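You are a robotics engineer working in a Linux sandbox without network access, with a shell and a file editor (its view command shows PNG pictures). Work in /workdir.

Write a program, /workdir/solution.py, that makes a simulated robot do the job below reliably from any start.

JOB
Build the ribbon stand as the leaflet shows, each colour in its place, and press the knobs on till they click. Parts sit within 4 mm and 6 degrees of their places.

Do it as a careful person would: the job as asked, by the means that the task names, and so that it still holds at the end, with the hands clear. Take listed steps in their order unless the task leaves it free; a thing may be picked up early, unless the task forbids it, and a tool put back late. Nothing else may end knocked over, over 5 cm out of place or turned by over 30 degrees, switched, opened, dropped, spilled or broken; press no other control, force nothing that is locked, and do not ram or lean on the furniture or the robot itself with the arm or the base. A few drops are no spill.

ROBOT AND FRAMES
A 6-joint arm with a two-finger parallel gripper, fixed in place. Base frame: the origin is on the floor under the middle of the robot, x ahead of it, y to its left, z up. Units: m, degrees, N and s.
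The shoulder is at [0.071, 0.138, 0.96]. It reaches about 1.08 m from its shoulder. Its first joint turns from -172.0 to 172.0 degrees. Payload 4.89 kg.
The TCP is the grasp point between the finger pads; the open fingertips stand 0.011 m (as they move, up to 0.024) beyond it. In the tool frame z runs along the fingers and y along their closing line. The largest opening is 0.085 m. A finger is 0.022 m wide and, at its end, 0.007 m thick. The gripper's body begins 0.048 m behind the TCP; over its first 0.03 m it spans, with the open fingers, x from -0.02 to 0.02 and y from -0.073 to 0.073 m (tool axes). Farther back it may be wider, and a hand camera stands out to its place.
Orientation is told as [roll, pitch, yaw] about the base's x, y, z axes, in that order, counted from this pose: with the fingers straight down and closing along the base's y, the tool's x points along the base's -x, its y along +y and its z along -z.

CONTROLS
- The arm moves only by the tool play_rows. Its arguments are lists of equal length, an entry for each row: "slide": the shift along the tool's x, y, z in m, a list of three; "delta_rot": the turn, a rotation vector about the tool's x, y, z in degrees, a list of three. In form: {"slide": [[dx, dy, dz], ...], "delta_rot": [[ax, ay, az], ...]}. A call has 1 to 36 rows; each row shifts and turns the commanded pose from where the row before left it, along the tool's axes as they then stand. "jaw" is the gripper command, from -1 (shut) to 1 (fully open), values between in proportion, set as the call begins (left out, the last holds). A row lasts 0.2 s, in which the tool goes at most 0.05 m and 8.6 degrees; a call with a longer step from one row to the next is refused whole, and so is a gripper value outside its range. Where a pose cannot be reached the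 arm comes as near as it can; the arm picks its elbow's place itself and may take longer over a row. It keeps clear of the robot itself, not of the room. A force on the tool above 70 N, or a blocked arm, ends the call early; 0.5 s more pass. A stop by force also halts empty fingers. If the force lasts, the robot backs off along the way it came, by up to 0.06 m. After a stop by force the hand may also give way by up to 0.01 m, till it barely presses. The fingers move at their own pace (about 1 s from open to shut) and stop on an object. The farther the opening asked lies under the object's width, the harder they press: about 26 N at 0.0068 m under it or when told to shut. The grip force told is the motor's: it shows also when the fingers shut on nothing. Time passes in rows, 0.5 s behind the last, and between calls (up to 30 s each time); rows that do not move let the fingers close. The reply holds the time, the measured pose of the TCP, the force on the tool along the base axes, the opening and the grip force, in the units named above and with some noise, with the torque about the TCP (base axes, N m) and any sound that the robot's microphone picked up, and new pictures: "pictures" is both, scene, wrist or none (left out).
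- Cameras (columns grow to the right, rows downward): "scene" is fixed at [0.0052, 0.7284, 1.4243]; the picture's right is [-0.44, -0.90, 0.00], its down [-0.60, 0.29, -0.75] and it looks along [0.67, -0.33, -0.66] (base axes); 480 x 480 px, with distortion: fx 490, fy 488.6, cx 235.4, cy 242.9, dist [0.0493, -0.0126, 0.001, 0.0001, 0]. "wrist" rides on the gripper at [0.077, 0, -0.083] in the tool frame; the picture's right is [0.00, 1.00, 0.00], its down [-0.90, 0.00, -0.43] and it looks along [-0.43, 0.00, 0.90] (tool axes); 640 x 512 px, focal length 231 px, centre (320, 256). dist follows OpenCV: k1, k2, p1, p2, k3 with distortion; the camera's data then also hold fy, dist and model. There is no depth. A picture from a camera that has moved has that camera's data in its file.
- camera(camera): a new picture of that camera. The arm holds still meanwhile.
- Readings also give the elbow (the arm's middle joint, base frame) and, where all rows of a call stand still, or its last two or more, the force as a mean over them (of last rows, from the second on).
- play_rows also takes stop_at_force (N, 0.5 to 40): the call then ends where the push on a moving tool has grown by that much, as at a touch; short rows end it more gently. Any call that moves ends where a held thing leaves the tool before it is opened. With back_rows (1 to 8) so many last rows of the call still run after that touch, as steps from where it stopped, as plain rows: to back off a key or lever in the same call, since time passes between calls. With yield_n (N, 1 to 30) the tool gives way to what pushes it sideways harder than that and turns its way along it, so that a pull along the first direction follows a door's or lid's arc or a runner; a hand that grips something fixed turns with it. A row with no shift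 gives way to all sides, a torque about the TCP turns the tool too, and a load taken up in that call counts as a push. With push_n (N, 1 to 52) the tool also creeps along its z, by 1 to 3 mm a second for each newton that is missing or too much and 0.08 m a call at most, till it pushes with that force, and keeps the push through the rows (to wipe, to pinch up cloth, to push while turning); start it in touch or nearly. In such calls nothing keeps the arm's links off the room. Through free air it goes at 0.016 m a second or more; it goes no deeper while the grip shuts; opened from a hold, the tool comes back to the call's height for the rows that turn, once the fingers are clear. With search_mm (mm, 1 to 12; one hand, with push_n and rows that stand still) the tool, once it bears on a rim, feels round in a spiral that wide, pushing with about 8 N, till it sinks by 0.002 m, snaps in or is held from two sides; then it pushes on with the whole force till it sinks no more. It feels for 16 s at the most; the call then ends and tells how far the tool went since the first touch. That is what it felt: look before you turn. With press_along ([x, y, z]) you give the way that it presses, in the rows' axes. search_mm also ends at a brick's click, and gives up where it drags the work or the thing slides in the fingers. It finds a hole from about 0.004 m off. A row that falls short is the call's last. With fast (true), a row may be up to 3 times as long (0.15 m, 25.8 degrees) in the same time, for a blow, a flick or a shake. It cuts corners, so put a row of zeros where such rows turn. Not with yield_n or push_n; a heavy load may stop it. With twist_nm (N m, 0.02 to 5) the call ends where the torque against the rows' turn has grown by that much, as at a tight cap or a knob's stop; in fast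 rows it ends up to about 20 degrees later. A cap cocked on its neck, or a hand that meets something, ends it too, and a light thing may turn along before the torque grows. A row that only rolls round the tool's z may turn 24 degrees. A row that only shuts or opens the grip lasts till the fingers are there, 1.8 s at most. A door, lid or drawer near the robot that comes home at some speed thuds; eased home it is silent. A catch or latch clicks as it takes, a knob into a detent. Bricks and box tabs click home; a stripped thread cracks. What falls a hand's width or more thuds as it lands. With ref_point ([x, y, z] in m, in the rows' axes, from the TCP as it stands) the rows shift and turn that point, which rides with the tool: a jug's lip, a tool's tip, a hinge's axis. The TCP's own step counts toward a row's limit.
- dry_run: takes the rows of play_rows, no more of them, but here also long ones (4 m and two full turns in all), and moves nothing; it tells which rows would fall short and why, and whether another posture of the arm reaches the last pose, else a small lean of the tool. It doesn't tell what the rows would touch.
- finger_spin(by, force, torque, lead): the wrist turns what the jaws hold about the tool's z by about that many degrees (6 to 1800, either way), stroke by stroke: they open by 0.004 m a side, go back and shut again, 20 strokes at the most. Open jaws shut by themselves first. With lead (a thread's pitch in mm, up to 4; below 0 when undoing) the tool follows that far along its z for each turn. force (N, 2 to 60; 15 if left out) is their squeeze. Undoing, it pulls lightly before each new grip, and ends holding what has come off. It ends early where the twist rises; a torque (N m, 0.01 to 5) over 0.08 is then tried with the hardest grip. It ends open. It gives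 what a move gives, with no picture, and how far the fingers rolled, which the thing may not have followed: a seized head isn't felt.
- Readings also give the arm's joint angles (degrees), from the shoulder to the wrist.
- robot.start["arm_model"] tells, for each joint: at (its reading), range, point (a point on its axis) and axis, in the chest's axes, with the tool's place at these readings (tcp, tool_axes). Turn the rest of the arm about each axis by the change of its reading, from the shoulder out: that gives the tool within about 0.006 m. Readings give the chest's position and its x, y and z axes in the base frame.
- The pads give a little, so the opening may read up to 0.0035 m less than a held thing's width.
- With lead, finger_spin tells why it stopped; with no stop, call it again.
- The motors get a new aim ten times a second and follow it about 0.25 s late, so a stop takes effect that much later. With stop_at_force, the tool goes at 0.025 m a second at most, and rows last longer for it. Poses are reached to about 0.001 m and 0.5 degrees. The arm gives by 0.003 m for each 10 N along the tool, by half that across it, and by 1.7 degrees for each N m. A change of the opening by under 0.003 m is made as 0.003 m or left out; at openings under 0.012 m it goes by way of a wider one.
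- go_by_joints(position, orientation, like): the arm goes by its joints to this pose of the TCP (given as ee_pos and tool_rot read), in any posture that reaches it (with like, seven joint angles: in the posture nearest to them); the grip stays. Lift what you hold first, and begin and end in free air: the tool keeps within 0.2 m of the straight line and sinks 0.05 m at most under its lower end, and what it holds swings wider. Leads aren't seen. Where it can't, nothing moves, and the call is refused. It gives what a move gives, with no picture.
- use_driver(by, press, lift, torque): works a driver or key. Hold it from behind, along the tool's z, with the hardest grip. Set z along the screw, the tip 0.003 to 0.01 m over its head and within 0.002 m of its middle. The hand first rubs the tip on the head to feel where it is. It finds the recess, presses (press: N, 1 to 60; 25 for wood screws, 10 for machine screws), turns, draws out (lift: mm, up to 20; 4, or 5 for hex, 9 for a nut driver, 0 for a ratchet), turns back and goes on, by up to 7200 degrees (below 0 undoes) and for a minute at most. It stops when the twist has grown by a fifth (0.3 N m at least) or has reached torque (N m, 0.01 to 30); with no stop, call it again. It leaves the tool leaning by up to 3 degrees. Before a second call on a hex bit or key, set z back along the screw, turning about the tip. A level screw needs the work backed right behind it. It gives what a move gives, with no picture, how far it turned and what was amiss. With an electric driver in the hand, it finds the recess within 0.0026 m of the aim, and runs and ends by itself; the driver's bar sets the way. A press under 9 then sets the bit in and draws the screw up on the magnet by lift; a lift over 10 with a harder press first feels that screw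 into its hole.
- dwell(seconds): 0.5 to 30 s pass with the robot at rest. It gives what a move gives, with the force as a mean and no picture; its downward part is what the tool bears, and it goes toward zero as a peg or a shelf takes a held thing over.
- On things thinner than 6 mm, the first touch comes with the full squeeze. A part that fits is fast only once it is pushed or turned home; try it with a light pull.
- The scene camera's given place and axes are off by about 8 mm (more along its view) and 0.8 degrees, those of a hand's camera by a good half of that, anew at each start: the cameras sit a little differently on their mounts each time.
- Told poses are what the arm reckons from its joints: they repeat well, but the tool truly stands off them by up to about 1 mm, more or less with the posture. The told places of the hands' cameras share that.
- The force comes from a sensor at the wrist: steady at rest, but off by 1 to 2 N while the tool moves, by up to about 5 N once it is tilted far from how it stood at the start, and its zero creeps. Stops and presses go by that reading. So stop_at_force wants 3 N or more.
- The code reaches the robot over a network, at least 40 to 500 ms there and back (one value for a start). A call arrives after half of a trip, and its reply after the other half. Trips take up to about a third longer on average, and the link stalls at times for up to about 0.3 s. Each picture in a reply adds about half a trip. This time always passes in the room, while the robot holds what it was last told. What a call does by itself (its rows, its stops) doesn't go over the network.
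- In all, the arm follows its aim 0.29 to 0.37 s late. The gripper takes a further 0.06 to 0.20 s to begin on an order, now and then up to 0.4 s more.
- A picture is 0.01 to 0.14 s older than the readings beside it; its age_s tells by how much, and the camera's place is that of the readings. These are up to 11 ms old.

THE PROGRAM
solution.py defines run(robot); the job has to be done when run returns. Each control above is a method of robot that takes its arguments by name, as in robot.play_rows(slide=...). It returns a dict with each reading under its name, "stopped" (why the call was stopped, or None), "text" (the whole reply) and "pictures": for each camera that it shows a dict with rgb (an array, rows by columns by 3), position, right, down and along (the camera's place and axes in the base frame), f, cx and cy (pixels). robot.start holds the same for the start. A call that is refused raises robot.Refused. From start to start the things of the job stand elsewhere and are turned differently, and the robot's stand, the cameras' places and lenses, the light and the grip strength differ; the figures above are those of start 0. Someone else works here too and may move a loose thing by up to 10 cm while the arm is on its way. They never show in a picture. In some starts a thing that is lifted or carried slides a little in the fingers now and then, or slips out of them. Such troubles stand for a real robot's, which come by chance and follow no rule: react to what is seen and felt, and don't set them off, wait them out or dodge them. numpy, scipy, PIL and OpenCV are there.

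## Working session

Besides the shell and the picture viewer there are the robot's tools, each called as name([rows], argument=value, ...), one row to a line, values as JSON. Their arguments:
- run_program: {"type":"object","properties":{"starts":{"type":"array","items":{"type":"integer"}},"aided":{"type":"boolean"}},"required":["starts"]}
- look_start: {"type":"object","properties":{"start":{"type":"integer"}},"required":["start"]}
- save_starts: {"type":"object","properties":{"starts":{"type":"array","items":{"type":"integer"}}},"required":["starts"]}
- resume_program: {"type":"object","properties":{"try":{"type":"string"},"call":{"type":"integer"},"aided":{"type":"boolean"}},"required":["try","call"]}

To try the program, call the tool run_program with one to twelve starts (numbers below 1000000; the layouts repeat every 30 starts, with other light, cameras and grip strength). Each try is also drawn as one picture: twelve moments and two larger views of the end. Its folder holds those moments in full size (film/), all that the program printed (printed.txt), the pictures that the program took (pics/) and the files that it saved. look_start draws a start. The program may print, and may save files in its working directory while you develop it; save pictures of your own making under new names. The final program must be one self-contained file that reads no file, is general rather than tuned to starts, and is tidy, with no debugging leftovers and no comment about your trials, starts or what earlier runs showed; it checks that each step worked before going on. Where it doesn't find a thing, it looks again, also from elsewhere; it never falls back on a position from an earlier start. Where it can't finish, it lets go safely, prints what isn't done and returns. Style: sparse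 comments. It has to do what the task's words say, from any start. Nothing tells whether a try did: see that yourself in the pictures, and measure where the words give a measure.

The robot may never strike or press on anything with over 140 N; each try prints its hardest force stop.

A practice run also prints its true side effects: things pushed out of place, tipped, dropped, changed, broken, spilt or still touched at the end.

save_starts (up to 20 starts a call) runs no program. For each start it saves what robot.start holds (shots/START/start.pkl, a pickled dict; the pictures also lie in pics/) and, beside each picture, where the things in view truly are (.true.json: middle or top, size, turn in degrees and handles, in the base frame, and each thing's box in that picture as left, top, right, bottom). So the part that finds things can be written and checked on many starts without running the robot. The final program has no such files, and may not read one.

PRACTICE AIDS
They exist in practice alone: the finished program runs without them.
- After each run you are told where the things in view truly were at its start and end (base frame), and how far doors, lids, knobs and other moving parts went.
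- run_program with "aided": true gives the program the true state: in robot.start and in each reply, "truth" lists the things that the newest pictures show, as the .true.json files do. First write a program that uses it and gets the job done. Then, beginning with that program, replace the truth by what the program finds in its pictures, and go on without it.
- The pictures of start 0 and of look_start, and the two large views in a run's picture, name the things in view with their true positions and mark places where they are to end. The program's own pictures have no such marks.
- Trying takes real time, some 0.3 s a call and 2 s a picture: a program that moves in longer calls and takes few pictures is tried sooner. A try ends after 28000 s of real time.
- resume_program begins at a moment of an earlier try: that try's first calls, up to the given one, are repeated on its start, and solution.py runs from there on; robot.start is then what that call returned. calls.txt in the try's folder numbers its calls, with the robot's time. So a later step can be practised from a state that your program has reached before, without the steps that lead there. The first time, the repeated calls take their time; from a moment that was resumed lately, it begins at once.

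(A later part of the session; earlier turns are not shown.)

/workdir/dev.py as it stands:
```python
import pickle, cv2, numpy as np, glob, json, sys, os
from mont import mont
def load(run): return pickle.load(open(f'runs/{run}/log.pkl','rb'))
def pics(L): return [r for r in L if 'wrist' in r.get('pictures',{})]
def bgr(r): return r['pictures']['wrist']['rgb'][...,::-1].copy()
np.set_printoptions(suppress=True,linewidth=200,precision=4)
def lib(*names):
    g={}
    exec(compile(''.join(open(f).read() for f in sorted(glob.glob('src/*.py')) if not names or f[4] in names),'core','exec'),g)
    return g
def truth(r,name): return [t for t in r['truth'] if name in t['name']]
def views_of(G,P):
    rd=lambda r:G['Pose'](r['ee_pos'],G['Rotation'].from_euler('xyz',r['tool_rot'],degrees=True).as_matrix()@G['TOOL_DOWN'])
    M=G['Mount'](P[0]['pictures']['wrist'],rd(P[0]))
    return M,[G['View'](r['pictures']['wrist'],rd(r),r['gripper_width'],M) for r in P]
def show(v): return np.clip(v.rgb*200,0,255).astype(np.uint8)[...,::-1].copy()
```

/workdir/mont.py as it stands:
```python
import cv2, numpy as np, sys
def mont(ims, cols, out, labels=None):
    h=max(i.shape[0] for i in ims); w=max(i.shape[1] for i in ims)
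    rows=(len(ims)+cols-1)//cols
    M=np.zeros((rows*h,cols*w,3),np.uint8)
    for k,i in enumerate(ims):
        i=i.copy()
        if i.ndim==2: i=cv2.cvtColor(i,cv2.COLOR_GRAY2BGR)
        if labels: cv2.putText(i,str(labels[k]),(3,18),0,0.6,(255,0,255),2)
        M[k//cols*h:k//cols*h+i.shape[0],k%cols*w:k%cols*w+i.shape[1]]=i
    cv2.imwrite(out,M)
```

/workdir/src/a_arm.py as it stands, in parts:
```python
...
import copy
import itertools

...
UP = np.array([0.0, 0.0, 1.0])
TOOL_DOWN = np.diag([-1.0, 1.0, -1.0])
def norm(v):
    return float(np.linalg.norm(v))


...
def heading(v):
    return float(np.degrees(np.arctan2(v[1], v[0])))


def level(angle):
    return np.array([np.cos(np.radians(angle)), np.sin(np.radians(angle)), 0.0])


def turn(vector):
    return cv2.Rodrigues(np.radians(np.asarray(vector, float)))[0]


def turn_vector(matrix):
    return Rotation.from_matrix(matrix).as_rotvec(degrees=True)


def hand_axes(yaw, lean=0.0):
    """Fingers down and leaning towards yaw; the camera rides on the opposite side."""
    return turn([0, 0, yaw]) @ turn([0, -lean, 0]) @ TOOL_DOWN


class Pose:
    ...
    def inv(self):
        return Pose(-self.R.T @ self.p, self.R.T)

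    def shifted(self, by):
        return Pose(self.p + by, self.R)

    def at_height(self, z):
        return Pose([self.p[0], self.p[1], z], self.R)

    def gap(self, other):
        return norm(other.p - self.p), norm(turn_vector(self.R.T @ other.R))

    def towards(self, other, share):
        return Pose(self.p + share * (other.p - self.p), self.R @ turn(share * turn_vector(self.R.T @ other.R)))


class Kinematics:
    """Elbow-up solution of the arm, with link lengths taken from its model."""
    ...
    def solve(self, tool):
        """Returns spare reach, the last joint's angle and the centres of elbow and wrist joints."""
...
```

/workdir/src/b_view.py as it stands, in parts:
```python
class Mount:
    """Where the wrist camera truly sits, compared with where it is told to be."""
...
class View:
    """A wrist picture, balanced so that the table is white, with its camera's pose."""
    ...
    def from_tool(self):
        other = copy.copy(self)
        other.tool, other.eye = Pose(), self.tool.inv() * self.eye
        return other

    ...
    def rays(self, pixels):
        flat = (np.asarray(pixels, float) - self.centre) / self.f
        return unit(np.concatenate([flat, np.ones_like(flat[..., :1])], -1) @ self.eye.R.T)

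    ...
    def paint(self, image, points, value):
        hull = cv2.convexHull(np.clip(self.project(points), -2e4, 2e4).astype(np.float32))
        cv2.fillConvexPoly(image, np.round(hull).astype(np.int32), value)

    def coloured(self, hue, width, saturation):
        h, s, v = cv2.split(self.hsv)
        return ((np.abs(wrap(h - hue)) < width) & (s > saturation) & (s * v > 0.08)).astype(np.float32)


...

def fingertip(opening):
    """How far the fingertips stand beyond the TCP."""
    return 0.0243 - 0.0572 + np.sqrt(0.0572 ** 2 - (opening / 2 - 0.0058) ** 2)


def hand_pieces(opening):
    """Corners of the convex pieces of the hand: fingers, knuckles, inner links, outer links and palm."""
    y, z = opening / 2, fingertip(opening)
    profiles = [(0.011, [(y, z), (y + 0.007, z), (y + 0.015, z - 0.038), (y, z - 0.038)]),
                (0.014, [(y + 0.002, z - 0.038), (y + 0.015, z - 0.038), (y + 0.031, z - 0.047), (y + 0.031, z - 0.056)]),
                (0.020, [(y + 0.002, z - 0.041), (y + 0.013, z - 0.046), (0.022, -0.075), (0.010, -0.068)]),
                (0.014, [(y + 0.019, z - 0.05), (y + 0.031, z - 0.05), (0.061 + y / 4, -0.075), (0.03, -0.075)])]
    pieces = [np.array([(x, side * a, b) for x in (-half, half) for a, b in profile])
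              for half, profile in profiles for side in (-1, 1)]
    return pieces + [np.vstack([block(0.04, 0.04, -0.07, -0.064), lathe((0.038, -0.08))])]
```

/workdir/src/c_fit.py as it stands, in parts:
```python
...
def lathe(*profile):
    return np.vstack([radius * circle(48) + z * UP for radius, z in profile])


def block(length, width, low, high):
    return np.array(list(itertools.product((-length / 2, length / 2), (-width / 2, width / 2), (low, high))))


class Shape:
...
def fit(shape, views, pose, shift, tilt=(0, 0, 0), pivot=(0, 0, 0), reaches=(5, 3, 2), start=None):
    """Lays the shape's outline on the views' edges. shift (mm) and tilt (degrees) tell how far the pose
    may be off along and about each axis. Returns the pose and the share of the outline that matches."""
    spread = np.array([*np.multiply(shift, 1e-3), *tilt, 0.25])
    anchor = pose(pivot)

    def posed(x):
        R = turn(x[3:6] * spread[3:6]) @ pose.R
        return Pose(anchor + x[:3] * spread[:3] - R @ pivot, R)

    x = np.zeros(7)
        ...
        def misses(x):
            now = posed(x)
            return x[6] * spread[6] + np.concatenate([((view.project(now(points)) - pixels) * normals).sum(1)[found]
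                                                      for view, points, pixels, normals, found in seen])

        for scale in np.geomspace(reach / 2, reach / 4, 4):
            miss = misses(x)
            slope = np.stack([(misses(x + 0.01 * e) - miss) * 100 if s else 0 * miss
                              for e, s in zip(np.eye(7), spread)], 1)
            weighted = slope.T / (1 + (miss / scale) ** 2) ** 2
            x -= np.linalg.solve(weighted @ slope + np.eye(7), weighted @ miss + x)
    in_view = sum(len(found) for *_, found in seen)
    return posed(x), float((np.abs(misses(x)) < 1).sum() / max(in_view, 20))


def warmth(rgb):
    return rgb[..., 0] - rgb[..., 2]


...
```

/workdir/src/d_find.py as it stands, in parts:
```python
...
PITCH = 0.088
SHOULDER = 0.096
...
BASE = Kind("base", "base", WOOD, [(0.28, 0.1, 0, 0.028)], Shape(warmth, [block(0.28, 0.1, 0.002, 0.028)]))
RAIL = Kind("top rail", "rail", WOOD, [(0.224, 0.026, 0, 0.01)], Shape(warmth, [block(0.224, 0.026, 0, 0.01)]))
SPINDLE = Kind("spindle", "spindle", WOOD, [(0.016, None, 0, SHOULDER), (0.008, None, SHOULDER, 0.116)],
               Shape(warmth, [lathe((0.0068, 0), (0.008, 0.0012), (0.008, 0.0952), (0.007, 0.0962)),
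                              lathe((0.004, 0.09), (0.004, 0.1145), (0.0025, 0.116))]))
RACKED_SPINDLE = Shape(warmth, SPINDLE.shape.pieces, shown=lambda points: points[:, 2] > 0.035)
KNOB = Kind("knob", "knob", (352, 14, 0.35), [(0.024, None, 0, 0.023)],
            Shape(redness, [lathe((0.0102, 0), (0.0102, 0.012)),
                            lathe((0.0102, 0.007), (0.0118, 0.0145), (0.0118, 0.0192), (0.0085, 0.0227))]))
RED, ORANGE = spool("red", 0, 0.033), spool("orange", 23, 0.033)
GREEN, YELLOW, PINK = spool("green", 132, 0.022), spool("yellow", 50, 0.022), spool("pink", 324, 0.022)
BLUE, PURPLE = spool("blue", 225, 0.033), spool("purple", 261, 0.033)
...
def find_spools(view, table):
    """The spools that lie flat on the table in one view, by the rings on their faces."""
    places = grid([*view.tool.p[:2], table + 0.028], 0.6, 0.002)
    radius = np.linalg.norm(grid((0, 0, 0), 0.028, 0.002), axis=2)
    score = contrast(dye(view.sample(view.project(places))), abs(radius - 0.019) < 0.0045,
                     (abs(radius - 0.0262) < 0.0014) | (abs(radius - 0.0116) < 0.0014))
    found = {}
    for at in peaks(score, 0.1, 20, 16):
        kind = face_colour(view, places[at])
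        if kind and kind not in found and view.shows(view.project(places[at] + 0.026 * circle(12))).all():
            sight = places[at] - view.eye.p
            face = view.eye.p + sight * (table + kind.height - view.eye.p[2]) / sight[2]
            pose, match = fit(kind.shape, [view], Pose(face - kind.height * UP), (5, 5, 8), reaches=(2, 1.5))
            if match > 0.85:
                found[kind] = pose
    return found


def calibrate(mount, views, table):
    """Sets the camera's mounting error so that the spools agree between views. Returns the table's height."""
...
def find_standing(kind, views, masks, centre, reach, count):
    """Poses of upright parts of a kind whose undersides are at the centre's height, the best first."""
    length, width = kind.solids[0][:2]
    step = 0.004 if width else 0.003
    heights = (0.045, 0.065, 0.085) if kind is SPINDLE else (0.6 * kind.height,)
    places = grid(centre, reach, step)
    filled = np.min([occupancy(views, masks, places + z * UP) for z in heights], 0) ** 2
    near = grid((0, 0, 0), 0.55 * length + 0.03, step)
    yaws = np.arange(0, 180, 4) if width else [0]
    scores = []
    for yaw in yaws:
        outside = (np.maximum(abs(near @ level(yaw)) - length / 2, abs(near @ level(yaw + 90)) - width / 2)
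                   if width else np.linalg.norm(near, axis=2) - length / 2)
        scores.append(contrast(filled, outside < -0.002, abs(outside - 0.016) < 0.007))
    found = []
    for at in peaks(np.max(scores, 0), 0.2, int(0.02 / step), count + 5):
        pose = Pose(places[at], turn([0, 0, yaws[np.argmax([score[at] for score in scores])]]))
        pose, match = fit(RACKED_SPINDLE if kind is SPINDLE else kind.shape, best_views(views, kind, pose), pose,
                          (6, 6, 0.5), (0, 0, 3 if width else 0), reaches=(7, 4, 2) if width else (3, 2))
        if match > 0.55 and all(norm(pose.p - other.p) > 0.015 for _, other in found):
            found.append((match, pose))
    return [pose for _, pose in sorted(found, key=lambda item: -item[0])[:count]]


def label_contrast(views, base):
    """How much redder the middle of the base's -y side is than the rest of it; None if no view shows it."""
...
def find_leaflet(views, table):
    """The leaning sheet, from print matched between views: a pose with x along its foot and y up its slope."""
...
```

View /workdir/v/a.png

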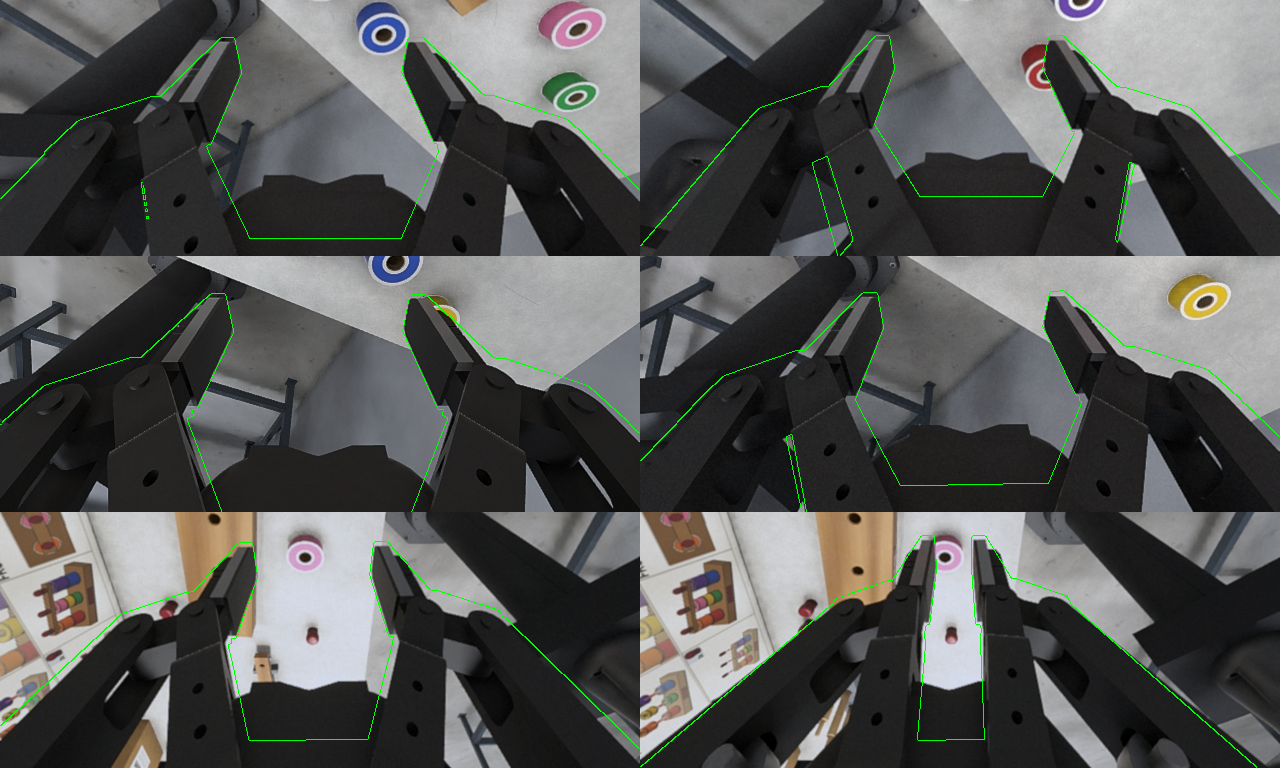

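```bash
cd /workdir; cat > e7.py <<'E'
from dev import *
G=lib(); globals().update(G)
obs={13:[(263,175+256),(384,175+256),(324,183+256),(220,42+256),(410,43+256)],3:[(285,153+256),(388,153+256),(337,160+256),(238,40+256),(410,40+256)],9:[(249,447),(386,446),(317,456),(222,297),(410,297)],15:[(267,426),(388,424),(327,433),(234,297),(412,296)]}
R=[]
for s in obs:
    P=pics(load(f'004_start{s}')); M,V=views_of(G,P); calibrate(M,V[:11],.74); v=V[6].from_tool(); R.append((v.eye.p,v.rays(obs[s])))
for k in range(5):
    A=sum(np.eye(3)-np.outer(d[k],d[k]) for p,d in R); b=sum((np.eye(3)-np.outer(d[k],d[k]))@p for p,d in R); print(np.linalg.solve(A,b))
E
python3 e7.py
```

```text
[ 0.0102 -0.0157 -0.0486]
[ 0.0049  0.017  -0.0457]
[ 0.0069 -0.     -0.0488]
[ 0.02   -0.0394 -0.0048]
[ 0.0355  0.0255 -0.0265]
```

```bash
cd /workdir; python3 - <<'E'
s=open('/workdir/src/b_view.py').read()
s=s.replace("np.vstack([block(0.04, 0.04, -0.07, -0.064), lathe((0.038, -0.08))])","np.vstack([block(0.06, 0.026, -0.07, PALM), lathe((0.038, -0.075))])")
s=s.replace('''def fingertip(opening):''','''PALM = -0.058


def fingertip(opening):''')
open('/workdir/src/b_view.py','w').write(s)
s=open('/workdir/src/c_fit.py').read()
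a=s.index("    in_view = sum("); b=s.index("def warmth")
s=s[:a]+'''    expected = np.vstack([normals for *_, normals, _ in seen])
    matched = np.vstack([normals[found] for *_, normals, found in seen])[np.abs(misses(x)) < 1]
    shares = np.linalg.eigvals(np.linalg.solve(expected.T @ expected + np.eye(2), matched.T @ matched))
    return posed(x), float(shares.real.min())


'''+s[b:]
s=s.replace("Returns the pose and the share of the outline that matches.","Returns the pose and the share of the outline that matches,\n    taken in its worst direction.")
open('/workdir/src/c_fit.py','w').write(s)
s=open('/workdir/src/d_find.py').read()
s=s.replace("match > 0.85","match > 0.78").replace("match > 0.55","match > 0.42")
open('/workdir/src/d_find.py','w').write(s)
E
cat > src/e_move.py <<'E'


class Setback(Exception):
    """A step did not work out; it may be tried again."""


class Arm:
    """The robot's controls, in terms of poses in the base frame."""

    def __init__(self, robot):
        self.robot = robot
        self.kinematics = Kinematics(robot.start)
        self.read(robot.start)
        self.mount = Mount(robot.start["pictures"]["wrist"], self.pose)

    def read(self, reply):
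        self.reply = reply
        self.pose = Pose(reply["ee_pos"], Rotation.from_euler("xyz", reply["tool_rot"], degrees=True).as_matrix() @ TOOL_DOWN)
        self.opening = reply["gripper_width"]
        self.force = np.array(reply.get("mean force", reply["wrist_force"]))
        return reply["stopped"]

    def look(self):
        self.read(self.robot.camera(camera="wrist"))
        return View(self.reply["pictures"]["wrist"], self.pose, self.opening, self.mount)

    def reaches(self, tool):
        spare, roll, _ = self.kinematics.solve(tool)
        low, high = self.kinematics.roll_range
        return 0.012 < spare < 0.6 and low + 4 < roll < high - 4

    def outward(self, point):
        return heading(point - self.kinematics.foot)

    def steps(self, corners, stride):
        """Poses along straight legs, eased at the corners, with the last joint kept within its range."""
        poses = []
        for a, b in zip(corners, corners[1:]):
            roll_a, roll_b = self.kinematics.solve(a)[1], self.kinematics.solve(b)[1]
            a, b = a * Pose(R=turn([0, 0, -roll_a])), b * Pose(R=turn([0, 0, -roll_b]))
            distance, angle = a.gap(b)
            count = int(1.35 * max(distance / stride, (angle + abs(roll_b - roll_a)) / 8.4)) + 1
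            for k in range(1, count + 1):
                share = k / count - 0.05 * np.sin(2 * np.pi * k / count)
                poses.append(a.towards(b, share) * Pose(R=turn([0, 0, roll_a + share * (roll_b - roll_a)])))
        return poses

    def play(self, poses, opening=None, **options):
        """Runs through the poses; returns why the arm stopped early, or None."""
        if opening is not None:
            options["jaw"] = float(np.clip(opening / 0.0425 - 1, -1, 1))
        rows = [a.inv() * b for a, b in zip([self.pose] + poses, poses)] + [Pose()] * 2
        for first in range(0, len(rows), 36):
            batch = rows[first:first + 36]
            stopped = self.read(self.robot.play_rows(slide=[row.p.tolist() for row in batch],
                                                     delta_rot=[turn_vector(row.R).tolist() for row in batch], **options))
            if stopped:
                return stopped
        return None

    def move(self, *corners, stride=0.045, **options):
        return self.play(self.steps([self.pose, *corners], stride), **options)

    def stay(self, rows, **options):
        return self.read(self.robot.play_rows(slide=[[0, 0, 0]] * rows, delta_rot=[[0, 0, 0]] * rows, **options))

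    def grip(self, opening):
        self.stay(4, jaw=float(np.clip(opening / 0.0425 - 1, -1, 1)))

    def settle(self, goal):
        for _ in range(3):
            stopped = self.move(goal, stride=0.01, stop_at_force=6)
            distance, angle = self.pose.gap(goal)
            if stopped or distance + 0.001 * angle < 0.0006:
                return stopped
        return None

    def press(self, force, rows=6, **options):
        self.stay(rows, push_n=force, press_along=(-UP @ self.pose.R).tolist(), **options)


class Part:
    def __init__(self, kind, pose=None):
        self.kind, self.pose, self.seat = kind, pose, None


@functools.lru_cache(None)
def hand_spheres(millimetres):
    """Rows of x, y, z and radius that stand for the hand and its camera at this opening."""
    spheres = [(0, 0, z, 0.041) for z in (-0.11, -0.14, -0.17, -0.2)] + [(0.083, 0, -0.096, 0.033), (0.055, 0, -0.12, 0.025)]
    for piece in hand_pieces(millimetres / 1000):
        spheres += [(*(a + b) / 2, 0) for a, b in itertools.combinations_with_replacement(piece[:8], 2)]
    return np.unique(np.round(spheres, 4), axis=0)


class Obstacles:
    """Boxes and cylinders, as pairs of a pose and a solid."""

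    def __init__(self, placed):
        self.axes = np.array([pose.R for pose, _ in placed])
        self.centres = np.array([pose((low + high) / 2 * UP) for pose, (_, _, low, high) in placed])
        self.halves = np.array([(length, width or 9, high - low) for _, (length, width, low, high) in placed]) / 2
        self.round = np.array([solid[1] is None for _, solid in placed])

    def clearance(self, centres, radii=0.0):
        local = np.abs((centres[None] - self.centres[:, None]) @ self.axes)
        local[self.round, :, 0] = np.hypot(local[self.round, :, 0], local[self.round, :, 1])
        beyond = local - self.halves[:, None]
        return float((np.linalg.norm(np.maximum(beyond, 0), axis=2) + np.minimum(beyond.max(2), 0) - radii).min())
E
sed -i 's/^import itertools/import functools\nimport itertools/' src/a_arm.py
cat > src/f_job.py <<'E'


# The leaflet's steps, with each part's seat in the base's frame; the label is on the base's -y side.
HOLES = (-PITCH, 0.0, PITCH)
FLOOR = 0.003
STEPS = ([(SPINDLE, x, FLOOR) for x in HOLES]
         + [(RED, -PITCH, 0.028), (GREEN, 0.0, 0.028), (BLUE, PITCH, 0.028)]
         + [(ORANGE, -PITCH, 0.061), (YELLOW, 0.0, 0.05), (PURPLE, PITCH, 0.061), (PINK, 0.0, 0.072)]
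         + [(RAIL, 0.0, FLOOR + SHOULDER)]
         + [(KNOB, x, FLOOR + SHOULDER + RAIL.height) for x in HOLES])
TIP = FLOOR + SPINDLE.height
REST_HEIGHT = 0.014
RACK = [(0.17, 0.04, 0, 0.027), (0.21, 0.024, 0, 0.006)]
REST = [(0.19, 0.024, -REST_HEIGHT, 0)]
LEAFLET = (0.47, 0.62, -0.01, 0.002)
USUAL_TABLE_HEIGHT = 0.74


class Job:
    def __init__(self, robot):
        self.arm = Arm(robot)
        self.table = USUAL_TABLE_HEIGHT
        scene = robot.start["pictures"]["scene"]
        self.centre = scene["position"] + scene["along"] * (self.table - scene["position"][2]) / scene["along"][2]
        self.base = Part(BASE)
        self.parts = [Part(kind) for kind, _, _ in STEPS]
        self.fixtures = {}
        self.held = self.hold = None

    # Planning

    def bodies(self, skip=()):
        parts = [part for part in [self.base] + self.parts if part.pose and part is not self.held and part not in skip]
        return ([(part.pose, solid) for part in parts for solid in part.kind.solids]
                + [(pose, solid) for pose, solids in self.fixtures.values() for solid in solids])

    def obstacles(self, skip=()):
        return Obstacles(self.bodies(skip) + [(Pose(self.table * UP), (9, 9, -1, 0))])

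    def room(self, obstacles, tool, opening):
        hand = hand_spheres(round(opening * 1000))
        elbow, w1, w2, w3 = self.arm.kinematics.solve(tool)[2]
        links = [w3, (w2 + w3) / 2, w2, (w1 + w2) / 2, w1, 0.8 * w1 + 0.2 * elbow]
        return obstacles.clearance(np.vstack([tool(hand[:, :3]), links]), np.r_[hand[:, 3], [0.06] * 6])

    def route(self, goal, opening):
        """Corners of the lowest way to the goal that has room to spare."""
        arm, obstacles = self.arm, self.obstacles()
        load = self.hold(np.vstack(self.held.kind.pieces)) if self.held else np.array([[0, 0, 0.024]])
        if self.held and self.held.kind is RAIL:
            load = self.hold(np.vstack([RAIL.pieces[0] * (share, 1, 1) for share in np.linspace(0, 1, 9)]))

        def room(tool):
            return min(self.room(obstacles, tool, opening), obstacles.clearance(tool(load)))

        ends = [arm.pose, goal]
        needed = min(0.015, room(arm.pose) - 0.001, room(goal) - 0.001)
        hang = max(end.p[2] - end(load)[:, 2].min() for end in ends)
        lowest = max(self.table + hang + (0.05 if self.held else 0.14), min(end.p[2] for end in ends))
        options = sorted(itertools.product(np.arange(0, 0.26, 0.025), (0, 0.04, 0.08, 0.14, 0.22)), key=sum)
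        for rise, pull in options:
            above = [end.at_height(max(lowest + rise, end.p[2])) for end in ends]
            drawn_in = [pose.shifted(-pull * level(arm.outward(pose.p))) for pose in above]
            above = [pose if arm.reaches(pose) else end for pose, end in zip(above, ends)]
            corners = [arm.pose, above[0], *drawn_in, above[1], goal]
            corners = corners[:1] + [b for a, b in zip(corners, corners[1:]) if sum(a.gap(b)) > 1e-6]
            if all(arm.reaches(pose) and room(pose) > needed for pose in arm.steps(corners, 0.025)):
                return corners[1:]
        raise Setback("no free way for the arm")

    def travel(self, goal, opening=None):
        corners = self.route(goal, max(self.arm.opening, opening or 0))
        stopped = self.arm.move(*corners, stride=0.035 if self.held else 0.048, opening=opening)
        self.check_grip()
        if stopped:
            raise Setback("the arm was stopped on its way")

    def vantage(self, target, distance, yaw, slant=20, spread=180):
        """A free pose from which the camera looks at the target, towards yaw and slanted from straight down."""
        obstacles = self.obstacles()
        options = itertools.product(np.arange(-spread, spread + 1, 15), (0, 10, -10, 20, -20, 35, -35, -50),
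                                    (0, 0.03, 0.07, 0.12), (0, 15))
        for swing, lean, back, more in sorted(options, key=lambda o: abs(o[0]) + 1.5 * abs(o[1]) + 700 * o[2] + 3 * o[3]):
            if -12 <= slant + more - lean <= 26:
                R = hand_axes(yaw + swing, lean)
                eye = target - (distance + back) * hand_axes(yaw + swing, slant + more)[:, 2]
                tool = Pose(eye - R @ self.arm.mount.on_tool.p, R)
                if self.arm.reaches(tool.shifted(0.02 * UP)) and self.room(obstacles, tool, 0.085) > 0.02:
                    return tool
        return None

    def view_from(self, tool):
        self.travel(tool, None if self.held else 0.085)
        return self.arm.look()

    # Finding things

    def overview(self, stations):
        views, facing = [], self.arm.outward(self.centre)
        for swing, radius, lean in stations:
            tool = Pose(self.arm.kinematics.foot + radius * level(facing + swing), hand_axes(facing + swing, lean))
            views.append(self.view_from(tool.at_height(self.table + 0.33)))
        return views

    def of_kind(self, kind):
        return [part for part in self.parts if part.kind is kind]

    def survey(self):
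        views = self.overview([(-22, 0.6, 10), (0, 0.58, 10), (25, 0.6, 10), (18, 0.72, 28), (-5, 0.72, 28)])
        spools = {}
        for view in views:
            spools.update(find_spools(view, self.table))
        spot = min((pose.p for pose in spools.values()), key=lambda p: norm(p - self.arm.kinematics.foot))
        close = []
        for swing, lean, distance in ((-120, 0, 0.17), (-40, 0, 0.12), (0, 25, 0.15), (40, -20, 0.15), (120, 0, 0.15)):
            R = hand_axes(self.arm.outward(spot) - 10 + swing, lean)
            close.append(self.view_from(Pose(spot - distance * R[:, 2], R)))
        self.table = calibrate(self.arm.mount, views + close, self.table)
        self.centre[2] = self.table
        self.fixtures["leaflet"] = (find_leaflet(views, self.table), [LEAFLET])
        for view in views + close:
            for kind, pose in find_spools(view, self.table).items():
                self.of_kind(kind)[0].pose = fit(kind.shape, [view], pose.at_height(self.table), (5, 5, 0), reaches=(2,))[0]
        for kind, height in ((BASE, 0), (RAIL, REST_HEIGHT), (SPINDLE, 0), (KNOB, 0)):
            parts = self.of_kind(kind) or [self.base]
            masks = [view.coloured(*kind.colour) for view in views]
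            for part, pose in zip(parts, find_standing(kind, views, masks, self.centre + height * UP, 0.65, len(parts))):
                part.pose = pose
        self.fixtures["rest"] = (self.of_kind(RAIL)[0].pose, REST)
        spots = np.array([part.pose.p for part in self.of_kind(SPINDLE)])
        self.fixtures["rack"] = (Pose(spots.mean(0), turn([0, 0, heading(spots[1] - spots[0])])), RACK)
        self.find_label(views + close)

    def find_label(self, views):
        sides = [self.base.pose, self.base.pose * Pose(R=turn([0, 0, 180]))]
        sides.sort(key=lambda pose: -pose.R[:, 1] @ level(self.arm.outward(pose.p)))
        for side in sides:
            tool = self.vantage(side([0, -0.05, 0.014]), 0.2, heading(side.R[:, 1]), 35, 45)
            if tool:
                views = views + [self.view_from(tool)]
            if (label_contrast(views, side) or 0) > 0:
                self.base.pose = side
                return
        self.base.pose = max(sides, key=lambda side: label_contrast(views, side) or 0)

    def unhidden(self, view, part):
        """The view without the other parts that may stand in front of this one."""
        other = copy.copy(view)
        other.free = view.free.copy()
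        for thing in self.parts:
            pose = view.tool * self.hold if thing is self.held else thing.pose
            if pose and thing is not part:
                for piece in thing.kind.pieces:
                    other.paint(other.free, pose(piece), 0)
        other.free = cv2.erode(other.free, np.ones((5, 5)))
        return other

    def track_base(self, view):
        pose, match = fit(BASE.shape, [self.unhidden(view, self.base)], self.base.pose.at_height(self.table),
                          (5, 5, 0.7), (0, 0, 2), reaches=(9, 4, 2))
        if match < 0.5:
            raise Setback("the base is not where it was")
        self.base.pose = pose
        for part in self.parts:
            if part.seat:
                part.pose = pose * part.seat

    def track(self, part, view):
        kind = part.kind
        floor = self.table + (REST_HEIGHT if kind is RAIL else 0)
        tilt = (1, 1, 0) if kind is SPINDLE else (0, 0, 2) if kind is RAIL else (0, 0, 0)
        pose, match = fit(RACKED_SPINDLE if kind is SPINDLE else kind.shape, [view], part.pose.at_height(floor),
                          (5, 5, 0.5), tilt, reaches=(7, 4, 2))
        if match < 0.5:
            raise Setback(f"the {kind.name} is not where it was")
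        part.pose = pose

    def measure_hold(self, view):
        kind = self.held.kind
        hold, match = fit(kind.shape, [view.from_tool()], self.hold, (2, 0.7, 2), (0.5, 2, 1 if kind is RAIL else 0),
                          pivot=self.hold.inv()([0, 0, 0.01]), reaches=(7, 4, 2))
        if match < 0.4:
            raise Setback(f"cannot see how the {kind.name} is held")
        self.hold = hold

    # Handling

    def check_grip(self):
        if self.held and self.arm.opening < self.held.kind.width - 0.008:
            part, self.held = self.held, None
            part.pose = None
            raise Setback(f"the {part.kind.name} slipped out")

    def grasp_pose(self, part, yaw, lean):
        kind, R = part.kind, hand_axes(yaw, lean)
        height, depth = {"spindle": (0.075, 0.018), "spool": (kind.height - 0.009, 0.35 * kind.height + 0.001),
                         "rail": (0.005, 0.0055), "knob": (0.016, 0.012)}[kind.family]
        height += 0.003 * abs(np.sin(np.radians(lean)))
        return Pose(part.pose(height * UP) - (fingertip(kind.width) - depth) * R[:, 2], R)

    def placing(self, kind, hold, seat, start):
        """The best turn of a held part about its own axis for putting it on its seat, or None."""
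        arm = self.arm
        threaded = [part for part in self.parts if part.seat and abs(part.seat.p[0] - seat.p[0]) < 0.01]
        obstacles = self.obstacles(threaded + [self.base] + [part for part in self.of_kind(RAIL) if part.seat])
        rise = (BASE.height if kind is SPINDLE else TIP) - seat.p[2] + 0.03
        roll = arm.kinematics.solve(start)[1]
        options = []
        for spin in (0, 180) if kind is RAIL else range(0, 360, 10):
            tool = self.base.pose * Pose(seat.p, turn([0, 0, spin])) * hold.inv()
            if arm.reaches(tool) and arm.reaches(tool.shifted(rise * UP)):
                room = self.room(obstacles, tool, kind.width + 0.014)
                across = abs(tool.R[:, 1] @ self.base.pose.R[:, 0])
                new_roll = arm.kinematics.solve(tool)[1]
                if room > 0.003:
                    options.append((abs(new_roll - roll) / 150 + abs(new_roll) / 150 - 2 * across - 200 * min(room, 0.015), spin))
        return Pose(seat.p, turn([0, 0, min(options)[1]])) if options else None

    def plan_grasp(self, part, seat):
        arm, kind, obstacles = self.arm, part.kind, Obstacles(self.bodies([part]))
        floor = Obstacles([(Pose(self.table * UP), (9, 9, -1, 0))])
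        yaws = heading(part.pose.R[:, 0]) + np.array([0, 180]) if kind is RAIL else range(0, 360, 10)
        options = []
        for yaw, lean in itertools.product(yaws, (0, 6, -6, 12, -12, 18, -18, 25, -25, -32, -40, -48, -56)):
            tool = self.grasp_pose(part, yaw, lean)
            if arm.reaches(tool) and arm.reaches(tool.shifted(0.075 * UP)) and self.room(floor, tool, kind.width) > 0.001:
                room = self.room(obstacles, tool, kind.width + 0.014)
                if room > 0.001:
                    options.append((abs(lean) / 8 + abs(arm.kinematics.solve(tool)[1]) / 100 - 400 * min(room, 0.012), yaw, lean))
        for _, yaw, lean in sorted(options)[:60]:
            tool = self.grasp_pose(part, yaw, lean)
            if self.placing(kind, tool.inv() * part.pose, seat, tool):
                return yaw, lean
        raise Setback(f"no way to take hold of the {kind.name}")

    def pick(self, part, seat):
        arm, kind = self.arm, part.kind
        yaw, lean = self.plan_grasp(part, seat)
        self.travel(self.grasp_pose(part, yaw, lean).shifted((0.075 if kind is SPINDLE else 0.06) * UP), 0.085)
        self.track(part, arm.look())
        arm.grip(kind.width + 0.014)
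        grasp = self.grasp_pose(part, yaw, lean)
        if arm.move(grasp.at_height(arm.pose.p[2] - 0.005), grasp, stride=0.01, stop_at_force=6):
            raise Setback(f"the fingers met something on the way to the {kind.name}")
        arm.settle(grasp)
        self.held, self.hold = part, arm.pose.inv() * part.pose
        arm.grip(0)
        self.check_grip()
        arm.move(arm.pose.shifted((0.045 if kind is SPINDLE else 0.03) * UP), stride=0.015)
        self.check_grip()
        self.measure_hold(arm.look())

    def place(self, seat):
        arm, part = self.arm, self.held
        kind = part.kind
        seat = self.placing(kind, self.hold, seat, arm.pose)
        mouth = BASE.height if kind is SPINDLE else TIP

        def tool_at(height):
            return self.base.pose * seat.at_height(height) * self.hold.inv()

        def height():
            return (self.base.pose.inv() * arm.pose * self.hold).p[2]

        self.travel(tool_at(mouth + 0.02))
        view = arm.look()
        self.measure_hold(view)
        self.track_base(view)
        arm.settle(tool_at(mouth + 0.004))
        arm.look()
        free = arm.force[2]
        low = seat.p[2] - 0.003
        if kind.family == "spool":
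            low = max(low, TIP + 0.004 + PALM - self.hold.p[2])
        arm.move(tool_at(low), stride=0.003, stop_at_force=6)
        self.note("down", height() - seat.p[2])
        if height() > max(low, seat.p[2]) + 0.006:
            arm.press(12, search_mm=4)
            self.note("searched", height() - seat.p[2])
        if kind is KNOB:
            arm.press(26)
            self.note("pressed", height() - seat.p[2])
        if arm.force[2] - free > 3:
            arm.move(arm.pose.shifted(0.0003 * (arm.force[2] - free - 1) * UP))
        arm.grip(kind.width + 0.014)
        self.held, part.seat, part.pose = None, seat, self.base.pose * seat
        arm.move(arm.pose.at_height(self.table + TIP + 0.05), stride=0.02)
        arm.grip(0.085)
        arm.look()

    def note(self, *words):
        pass

    def build(self):
        self.survey()
        for kind, x, z in STEPS:
            seat = Pose([x, 0, z])
            part = min((part for part in self.of_kind(kind) if not part.seat), key=lambda part: norm(part.pose.p - self.base.pose.p))
            self.pick(part, seat)
            self.place(seat)
        self.overview([(0, 0.6, 10)])


def run(robot):
    Job(robot).build()
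E
cat > tail.py <<'E'


# ---- development harness ----
import pickle as _pk, traceback as _tb, time as _time, sys as _sys
_run = run
_out = []
def _log(*a):
    _out.append(' '.join(str(np.round(x, 4)) if isinstance(x, (float, np.ndarray)) else str(x) for x in a))
def _ps(p):
    return None if p is None else f"{(p.p*1e3).round(1)} z{p.R[:,2].round(3)} yaw{heading(p.R[:,0]):.1f}"
class _Spy:
    def __init__(s, robot):
        s._r = robot; s.start = robot.start; s.Refused = robot.Refused; s.log = [robot.start]; s.n = 0
    def __getattr__(s, name):
        def call(**kw):
            r = getattr(s._r, name)(**kw); r2 = dict(r); r2['call'] = (name, kw); s.log.append(r2)
            known = ('t:', 'ee_pos', 'tool_rot', 'wrist_force', 'mean force', 'moment', 'gripper_w', 'finger_f', 'joint', 'elbow', 'chest', 'stops so far', 'picture')
            extra = ' | '.join(l for l in r['text'].split('\n') if l and not l.startswith(known))
            if 'wrist' in r.get('pictures', {}):
                s.n += 1
            if name == 'camera':
                _log(f"  #{len(s.log)-1} PIC {s.n}", extra[:200])
            else:
                o = {k: (round(v, 2) if isinstance(v, float) else v) for k, v in kw.items() if k not in ('slide', 'delta_rot', 'press_along')}
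                _log(f"  #{len(s.log)-1} t{r['t']} n{len(kw.get('slide', []))}", o or '', r['ee_pos'], r['tool_rot'], 'F', r.get('mean force', r['wrist_force']), 'w', r['gripper_width'], extra[:260])
            return r
        return call
_fit = fit
def fit(shape, views, pose, *a, **k):
    r = _fit(shape, views, pose, *a, **k)
    who = _sys._getframe(1).f_code.co_name
    if not who.startswith(('find_', '<', 'survey', 'note_')):
        _log('    fit', who, round(r[1], 2), 'moved', ((r[0].p - pose.p) * 1e3).round(1), turn_vector(r[0].R @ pose.R.T).round(1), '->', _ps(r[0]))
    return r
def _wrap(cls, name):
    f = getattr(cls, name)
    def g(self, *a, **k):
        _log(name.upper(), *[(x.kind.name, _ps(x.pose)) if isinstance(x, Part) else x.name if isinstance(x, Kind) else _ps(x) if isinstance(x, Pose) else '' for x in a])
        return f(self, *a, **k)
    setattr(cls, name, g)
for _c in [c for c in list(globals().values()) if isinstance(c, type) and c.__name__ in ('Job', 'Finder', 'Bench')]:
    for _n in ('pick', 'place', 'survey', 'find_label', 'search', 'put_down', 'recover', 'inspect', 'find_base', 'press_knob', 'confirm', 'let_go'):
        if _n in vars(_c): _wrap(_c, _n)
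Job.note = lambda self, *a: _log('    NOTE', *a)
def _si(self, *a):
    _log('SETBACK', *a)
Setback.__init__ = _si
def run(robot):
    np.set_printoptions(suppress=True, linewidth=200)
    spy = _Spy(robot); t0 = _time.process_time()
    try:
        _run(spy)
    except Exception:
        _log(_tb.format_exc()); print('CRASH', _tb.format_exc()[-300:])
    spy.camera(camera='wrist'); spy.camera(camera='scene')
    print('setbacks', sum(l.startswith('SETBACK') for l in _out), 'cpu', round(_time.process_time() - t0))
    open('trace.txt', 'w').write('\n'.join(_out))
    _pk.dump(spy.log, open('log.pkl', 'wb'))
E
cat > mk.sh <<'E'
cat src/*.py tail.py $1 > solution.py; python3 -c "import solution"
E
sh mk.sh; python3 e6.py | grep -v -e cal -e leaflet
```

```text
base 0.2 [1.2]
  label 136 -44.0 None 0.45021700859069824
top rail 0.2 [0.4]
spindle 0.1 [0.4, 0.6, 0.6]
knob 0.1 [0.5, 0.7, 0.7]
base 0.2 [1.0]
  label 94 -86.0 None 0.6368489861488342
top rail 0.2 [1.0]
spindle 0.1 [0.3, 0.5, 0.6]
knob 0.1 [0.2, 0.8, 0.3]
base 0.2 [0.3]
  label 51 51.0 0.4879123270511627 None
top rail 0.2 [0.4, 205.6]
spindle 0.1 [1.7, 2.4, 1.8]
knob 0.1 [1.0, 0.8]
base 0.2 [2.0]
  label 43 43.0 0.5953775644302368 -1.0
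top rail 0.2 [1.2]
spindle 0.1 [1.2, 1.1, 0.9]
knob 0.1 [0.6, 0.9, 0.8]
0.73991816723437
```

run_program(starts=[6,3], aided=true)

```text
start 6: the program ran to its end; ended at 5 s after 4 calls; force stops 0; side effects: none; picture: runs/005_start6/film.png
truly, at the start (base frame, m): ribbon stand base middle [0.641, 0.345, 0.754], turned -53.0 degrees; spindle middle [0.435, 0.668, 0.798], turned -45.0 degrees; spindle middle [0.474, 0.63, 0.798], turned -45.0 degrees; spindle middle [0.512, 0.591, 0.798], turned -45.0 degrees; red ribbon spool middle [0.934, -0.004, 0.756], turned -119.0 degrees; orange ribbon spool middle [0.804, 0.054, 0.756], turned -108.0 degrees; green ribbon spool middle [0.862, -0.078, 0.751], turned 73.0 degrees; yellow ribbon spool middle [0.843, 0.146, 0.751], turned 22.0 degrees; pink ribbon spool middle [0.564, 0.24, 0.751], turned 102.0 degrees; blue ribbon spool middle [0.981, 0.143, 0.756], turned 47.0 degrees; purple ribbon spool middle [0.642, 0.136, 0.756], turned 146.0 degrees; top rail middle [0.389, 0.545, 0.759], turned -45.0 degrees; knob middle [0.653, 0.488, 0.751], turned -53.0 degrees; knob middle [0.629, 0.533, 0.751], turned -85.0 degrees; knob middle [0.429, 0.365, 0.751], turned -39.0 degrees
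truly, at the end (base frame, m): ribbon stand base middle [0.641, 0.345, 0.754], turned -53.0 degrees; spindle middle [0.435, 0.668, 0.798], turned -45.0 degrees; spindle middle [0.474, 0.63, 0.798], turned -45.0 degrees; spindle middle [0.512, 0.591, 0.798], turned -45.0 degrees; red ribbon spool middle [0.934, -0.004, 0.756], turned -119.0 degrees; orange ribbon spool middle [0.804, 0.054, 0.756], turned -108.0 degrees; green ribbon spool middle [0.862, -0.078, 0.751], turned 73.0 degrees; yellow ribbon spool middle [0.843, 0.146, 0.751], turned 22.0 degrees; pink ribbon spool middle [0.564, 0.24, 0.751], turned 102.0 degrees; blue ribbon spool middle [0.981, 0.143, 0.756], turned 47.0 degrees; purple ribbon spool middle [0.642, 0.136, 0.756], turned 146.0 degrees; top rail middle [0.389, 0.545, 0.759], turned -45.0 degrees; knob middle [0.653, 0.488, 0.751], turned -53.0 degrees; knob middle [0.629, 0.533, 0.751], turned -85.0 degrees; knob middle [0.429, 0.365, 0.751], turned -39.0 degrees
CRASH f.robot.camera(camera="wrist"))
    ~~~~~~~~~^^^^^^^^^^^^^^^^^^^^^^^^^^^^^^^^^^^
  File "solution.py", line 550, in read
    self.pose = Pose(reply["ee_pos"], Rotation.from_euler("xyz", reply["tool_rot"], degrees=True).as_matrix() @ TOOL_DOWN)
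                     ~~~~~^^^^^^^^^^
KeyError: 'ee_pos'

setbacks 0 cpu 0

start 3: the program ran to its end; ended at 3 s after 4 calls; force stops 0; side effects: none; picture: runs/005_start3/film.png
truly, at the start (base frame, m): ribbon stand base middle [0.681, 0.181, 0.754], turned -86.0 degrees; spindle middle [0.78, 0.565, 0.798], turned -90.0 degrees; spindle middle [0.78, 0.51, 0.798], turned -90.0 degrees; spindle middle [0.78, 0.455, 0.798], turned -90.0 degrees; red ribbon spool middle [0.544, -0.102, 0.756], turned -86.0 degrees; orange ribbon spool middle [0.522, 0.069, 0.756], turned -121.0 degrees; green ribbon spool middle [0.883, -0.173, 0.751], turned 53.0 degrees; yellow ribbon spool middle [0.805, -0.046, 0.751], turned 96.0 degrees; pink ribbon spool middle [0.509, 0.164, 0.751], turned -92.0 degrees; blue ribbon spool middle [0.824, 0.116, 0.756], turned -59.0 degrees; purple ribbon spool middle [0.616, -0.018, 0.756], turned 18.0 degrees; top rail middle [0.66, 0.51, 0.759], turned -90.0 degrees; knob middle [0.586, 0.205, 0.751], turned 72.0 degrees; knob middle [0.526, 0.332, 0.751], turned -130.0 degrees; knob middle [0.706, 0.373, 0.751], turned -61.0 degrees
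truly, at the end (base frame, m): ribbon stand base middle [0.681, 0.181, 0.754], turned -86.0 degrees; spindle middle [0.78, 0.565, 0.798], turned -90.0 degrees; spindle middle [0.78, 0.51, 0.798], turned -90.0 degrees; spindle middle [0.78, 0.455, 0.798], turned -90.0 degrees; red ribbon spool middle [0.544, -0.102, 0.756], turned -86.0 degrees; orange ribbon spool middle [0.522, 0.069, 0.756], turned -121.0 degrees; green ribbon spool middle [0.883, -0.173, 0.751], turned 53.0 degrees; yellow ribbon spool middle [0.805, -0.046, 0.751], turned 96.0 degrees; pink ribbon spool middle [0.509, 0.164, 0.751], turned -92.0 degrees; blue ribbon spool middle [0.824, 0.116, 0.756], turned -59.0 degrees; purple ribbon spool middle [0.616, -0.018, 0.756], turned 18.0 degrees; top rail middle [0.66, 0.51, 0.759], turned -90.0 degrees; knob middle [0.586, 0.205, 0.751], turned 72.0 degrees; knob middle [0.526, 0.332, 0.751], turned -130.0 degrees; knob middle [0.706, 0.373, 0.751], turned -61.0 degrees
CRASH f.robot.camera(camera="wrist"))
    ~~~~~~~~~^^^^^^^^^^^^^^^^^^^^^^^^^^^^^^^^^^^
  File "solution.py", line 550, in read
    self.pose = Pose(reply["ee_pos"], Rotation.from_euler("xyz", reply["tool_rot"], degrees=True).as_matrix() @ TOOL_DOWN)
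                     ~~~~~^^^^^^^^^^
KeyError: 'ee_pos'

setbacks 0 cpu 0
```

```bash
cd /workdir; sed -i 's/self.read(self.robot.camera(camera="wrist"))/self.stay(1, pictures="wrist")/' src/e_move.py; sh mk.sh
```

```text
(no output)
```

run_program(starts=[6], aided=true)

```text
start 6: the program ran to its end; ended at 96 s after 36 calls; force stops 0; side effects: ribbon spindle is still touched; picture: runs/006_start6/film.png
truly, at the start (base frame, m): ribbon stand base middle [0.641, 0.345, 0.754], turned -53.0 degrees; spindle middle [0.435, 0.668, 0.798], turned -45.0 degrees; spindle middle [0.474, 0.63, 0.798], turned -45.0 degrees; spindle middle [0.512, 0.591, 0.798], turned -45.0 degrees; red ribbon spool middle [0.934, -0.004, 0.756], turned -119.0 degrees; orange ribbon spool middle [0.804, 0.054, 0.756], turned -108.0 degrees; green ribbon spool middle [0.862, -0.078, 0.751], turned 73.0 degrees; yellow ribbon spool middle [0.843, 0.146, 0.751], turned 22.0 degrees; pink ribbon spool middle [0.564, 0.24, 0.751], turned 102.0 degrees; blue ribbon spool middle [0.981, 0.143, 0.756], turned 47.0 degrees; purple ribbon spool middle [0.642, 0.136, 0.756], turned 146.0 degrees; top rail middle [0.389, 0.545, 0.759], turned -45.0 degrees; knob middle [0.653, 0.488, 0.751], turned -53.0 degrees; knob middle [0.629, 0.533, 0.751], turned -85.0 degrees; knob middle [0.429, 0.365, 0.751], turned -39.0 degrees
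truly, at the end (base frame, m): ribbon stand base middle [0.641, 0.345, 0.754], turned -53.0 degrees; spindle middle [0.435, 0.668, 0.798], turned -45.0 degrees; spindle middle [0.474, 0.63, 0.798], turned -45.0 degrees; spindle middle [0.588, 0.414, 0.847], turned -18.0 degrees; red ribbon spool middle [0.934, -0.004, 0.756], turned -119.0 degrees; orange ribbon spool middle [0.804, 0.054, 0.756], turned -108.0 degrees; green ribbon spool middle [0.862, -0.078, 0.751], turned 73.0 degrees; yellow ribbon spool middle [0.843, 0.146, 0.751], turned 22.0 degrees; pink ribbon spool middle [0.564, 0.24, 0.751], turned 102.0 degrees; blue ribbon spool middle [0.981, 0.143, 0.756], turned 47.0 degrees; purple ribbon spool middle [0.642, 0.136, 0.756], turned 146.0 degrees; top rail middle [0.389, 0.545, 0.759], turned -45.0 degrees; knob middle [0.653, 0.488, 0.751], turned -53.0 degrees; knob middle [0.629, 0.533, 0.751], turned -85.0 degrees; knob middle [0.429, 0.365, 0.751], turned -39.0 degrees; leaflet middle [0.826, 0.567, 0.873], turned -52.0 degrees
CRASH  985, in g
    return f(self, *a, **k)
  File "solution.py", line 908, in place
    self.measure_hold(view)
    ~~~~~~~~~~~~~~~~~^^^^^^
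  File "solution.py", line 824, in measure_hold
    raise Setback(f"cannot see how the {kind.name} is held")
<run_path>.Setback: cannot see how the spindle is held

setbacks 1 cpu 4
```

```bash
cd /workdir; wc runs/006*/trace.txt; sed -n '/^PICK/,$p' runs/006*/trace.txt | head -50 | cut -c1-330
```

```text
  62  749 4810 runs/006_start6/trace.txt
PICK ('spindle', '[511.9 590.7 739.5] z[0. 0. 1.] yaw0.0') [-88.   0.   3.] z[0. 0. 1.] yaw0.0
  #23 t69.4 n20 {'jaw': 1.0} [0.5129, 0.591, 0.8952] [0.0, -0.1, 0.1] F [0.44, 0.22, -0.25] w 0.0851 
  #24 t70.6 n1 {'pictures': 'wrist'} [0.5129, 0.591, 0.8953] [0.0, -0.1, 0.1] F [0.38, 0.15, -0.3] w 0.0851 
    fit track 0.89 moved [-0.2  0.  -0. ] [-0.1 -0.2  0. ] -> [511.7 590.8 739.7] z[-0.004  0.002  1.   ] yaw0.0
  #25 t73.5 n4 {'jaw': -0.29} [0.5129, 0.591, 0.8952] [0.0, -0.1, -0.1] F [0.36, 0.2, -0.26] w 0.03 
  #26 t78.0 n13 {'stop_at_force': 6} [0.5111, 0.5906, 0.8214] [0.0, -0.1, -0.1] F [0.43, 0.16, 0.19] w 0.03 
  #27 t79.6 n3 {'stop_at_force': 6} [0.5111, 0.5914, 0.8202] [0.0, -0.1, -0.1] F [0.32, 0.27, 0.07] w 0.03 
  #28 t81.3 n3 {'stop_at_force': 6} [0.5119, 0.5904, 0.8211] [0.1, 0.4, -0.1] F [0.43, 0.23, -0.17] w 0.03 
  #29 t83.0 n3 {'stop_at_force': 6} [0.5118, 0.5905, 0.8211] [0.0, -0.1, 0.4] F [0.47, 0.19, -0.27] w 0.03 
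  #30 t85.3 n4 {'jaw': -1.0} [0.5118, 0.5905, 0.8211] [0.0, -0.1, 0.4] F [0.47, 0.16, -0.27] w 0.0158 
  #31 t87.8 n7  [0.5112, 0.5913, 0.8659] [0.0, -0.1, 0.4] F [0.23, 0.03, -0.43] w 0.0158 
  #32 t89.1 n1 {'pictures': 'wrist'} [0.5112, 0.5913, 0.8658] [0.0, -0.1, 0.4] F [0.35, 0.01, -0.52] w 0.0158 
    fit measure_hold 0.49 moved [ 0.1 -0.1  0.9] [-0.3  0.8  0. ] -> [ 0.3  0.2 82.4] z[-0.011 -0.002 -1.   ] yaw-179.6
PLACE [-88.   0.   3.] z[0. 0. 1.] yaw0.0
  #33 t93.1 n14  [0.587, 0.4143, 0.8707] [-0.2, -0.4, 27.3] F [0.28, 0.45, -0.09] w 0.0158 
  #34 t94.3 n1 {'pictures': 'wrist'} [0.587, 0.4143, 0.8707] [-0.2, -0.4, 27.3] F [0.29, 0.47, -0.05] w 0.0158 
    fit measure_hold 0.21 moved [-0.3 -0.1  0.4] [-0.   0.4  0. ] -> [ 0.   0.1 82.7] z[-0.019 -0.003 -1.   ] yaw-179.6
SETBACK cannot see how the spindle is held
Traceback (most recent call last):
  File "solution.py", line 998, in run
    _run(spy)
    ~~~~^^^^^
  File "solution.py", line 946, in run
    Job(robot).build()
    ~~~~~~~~~~~~~~~~^^
  File "solution.py", line 941, in build
    self.place(seat)
    ~~~~~~~~~~^^^^^^
  File "solution.py", line 985, in g
    return f(self, *a, **k)
  File "solution.py", line 908, in place
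    self.measure_hold(view)
    ~~~~~~~~~~~~~~~~~^^^^^^
  File "solution.py", line 824, in measure_hold
    raise Setback(f"cannot see how the {kind.name} is held")
<run_path>.Setback: cannot see how the spindle is held

  #35 PIC 15 taken
  #36 PIC 15 taken
```

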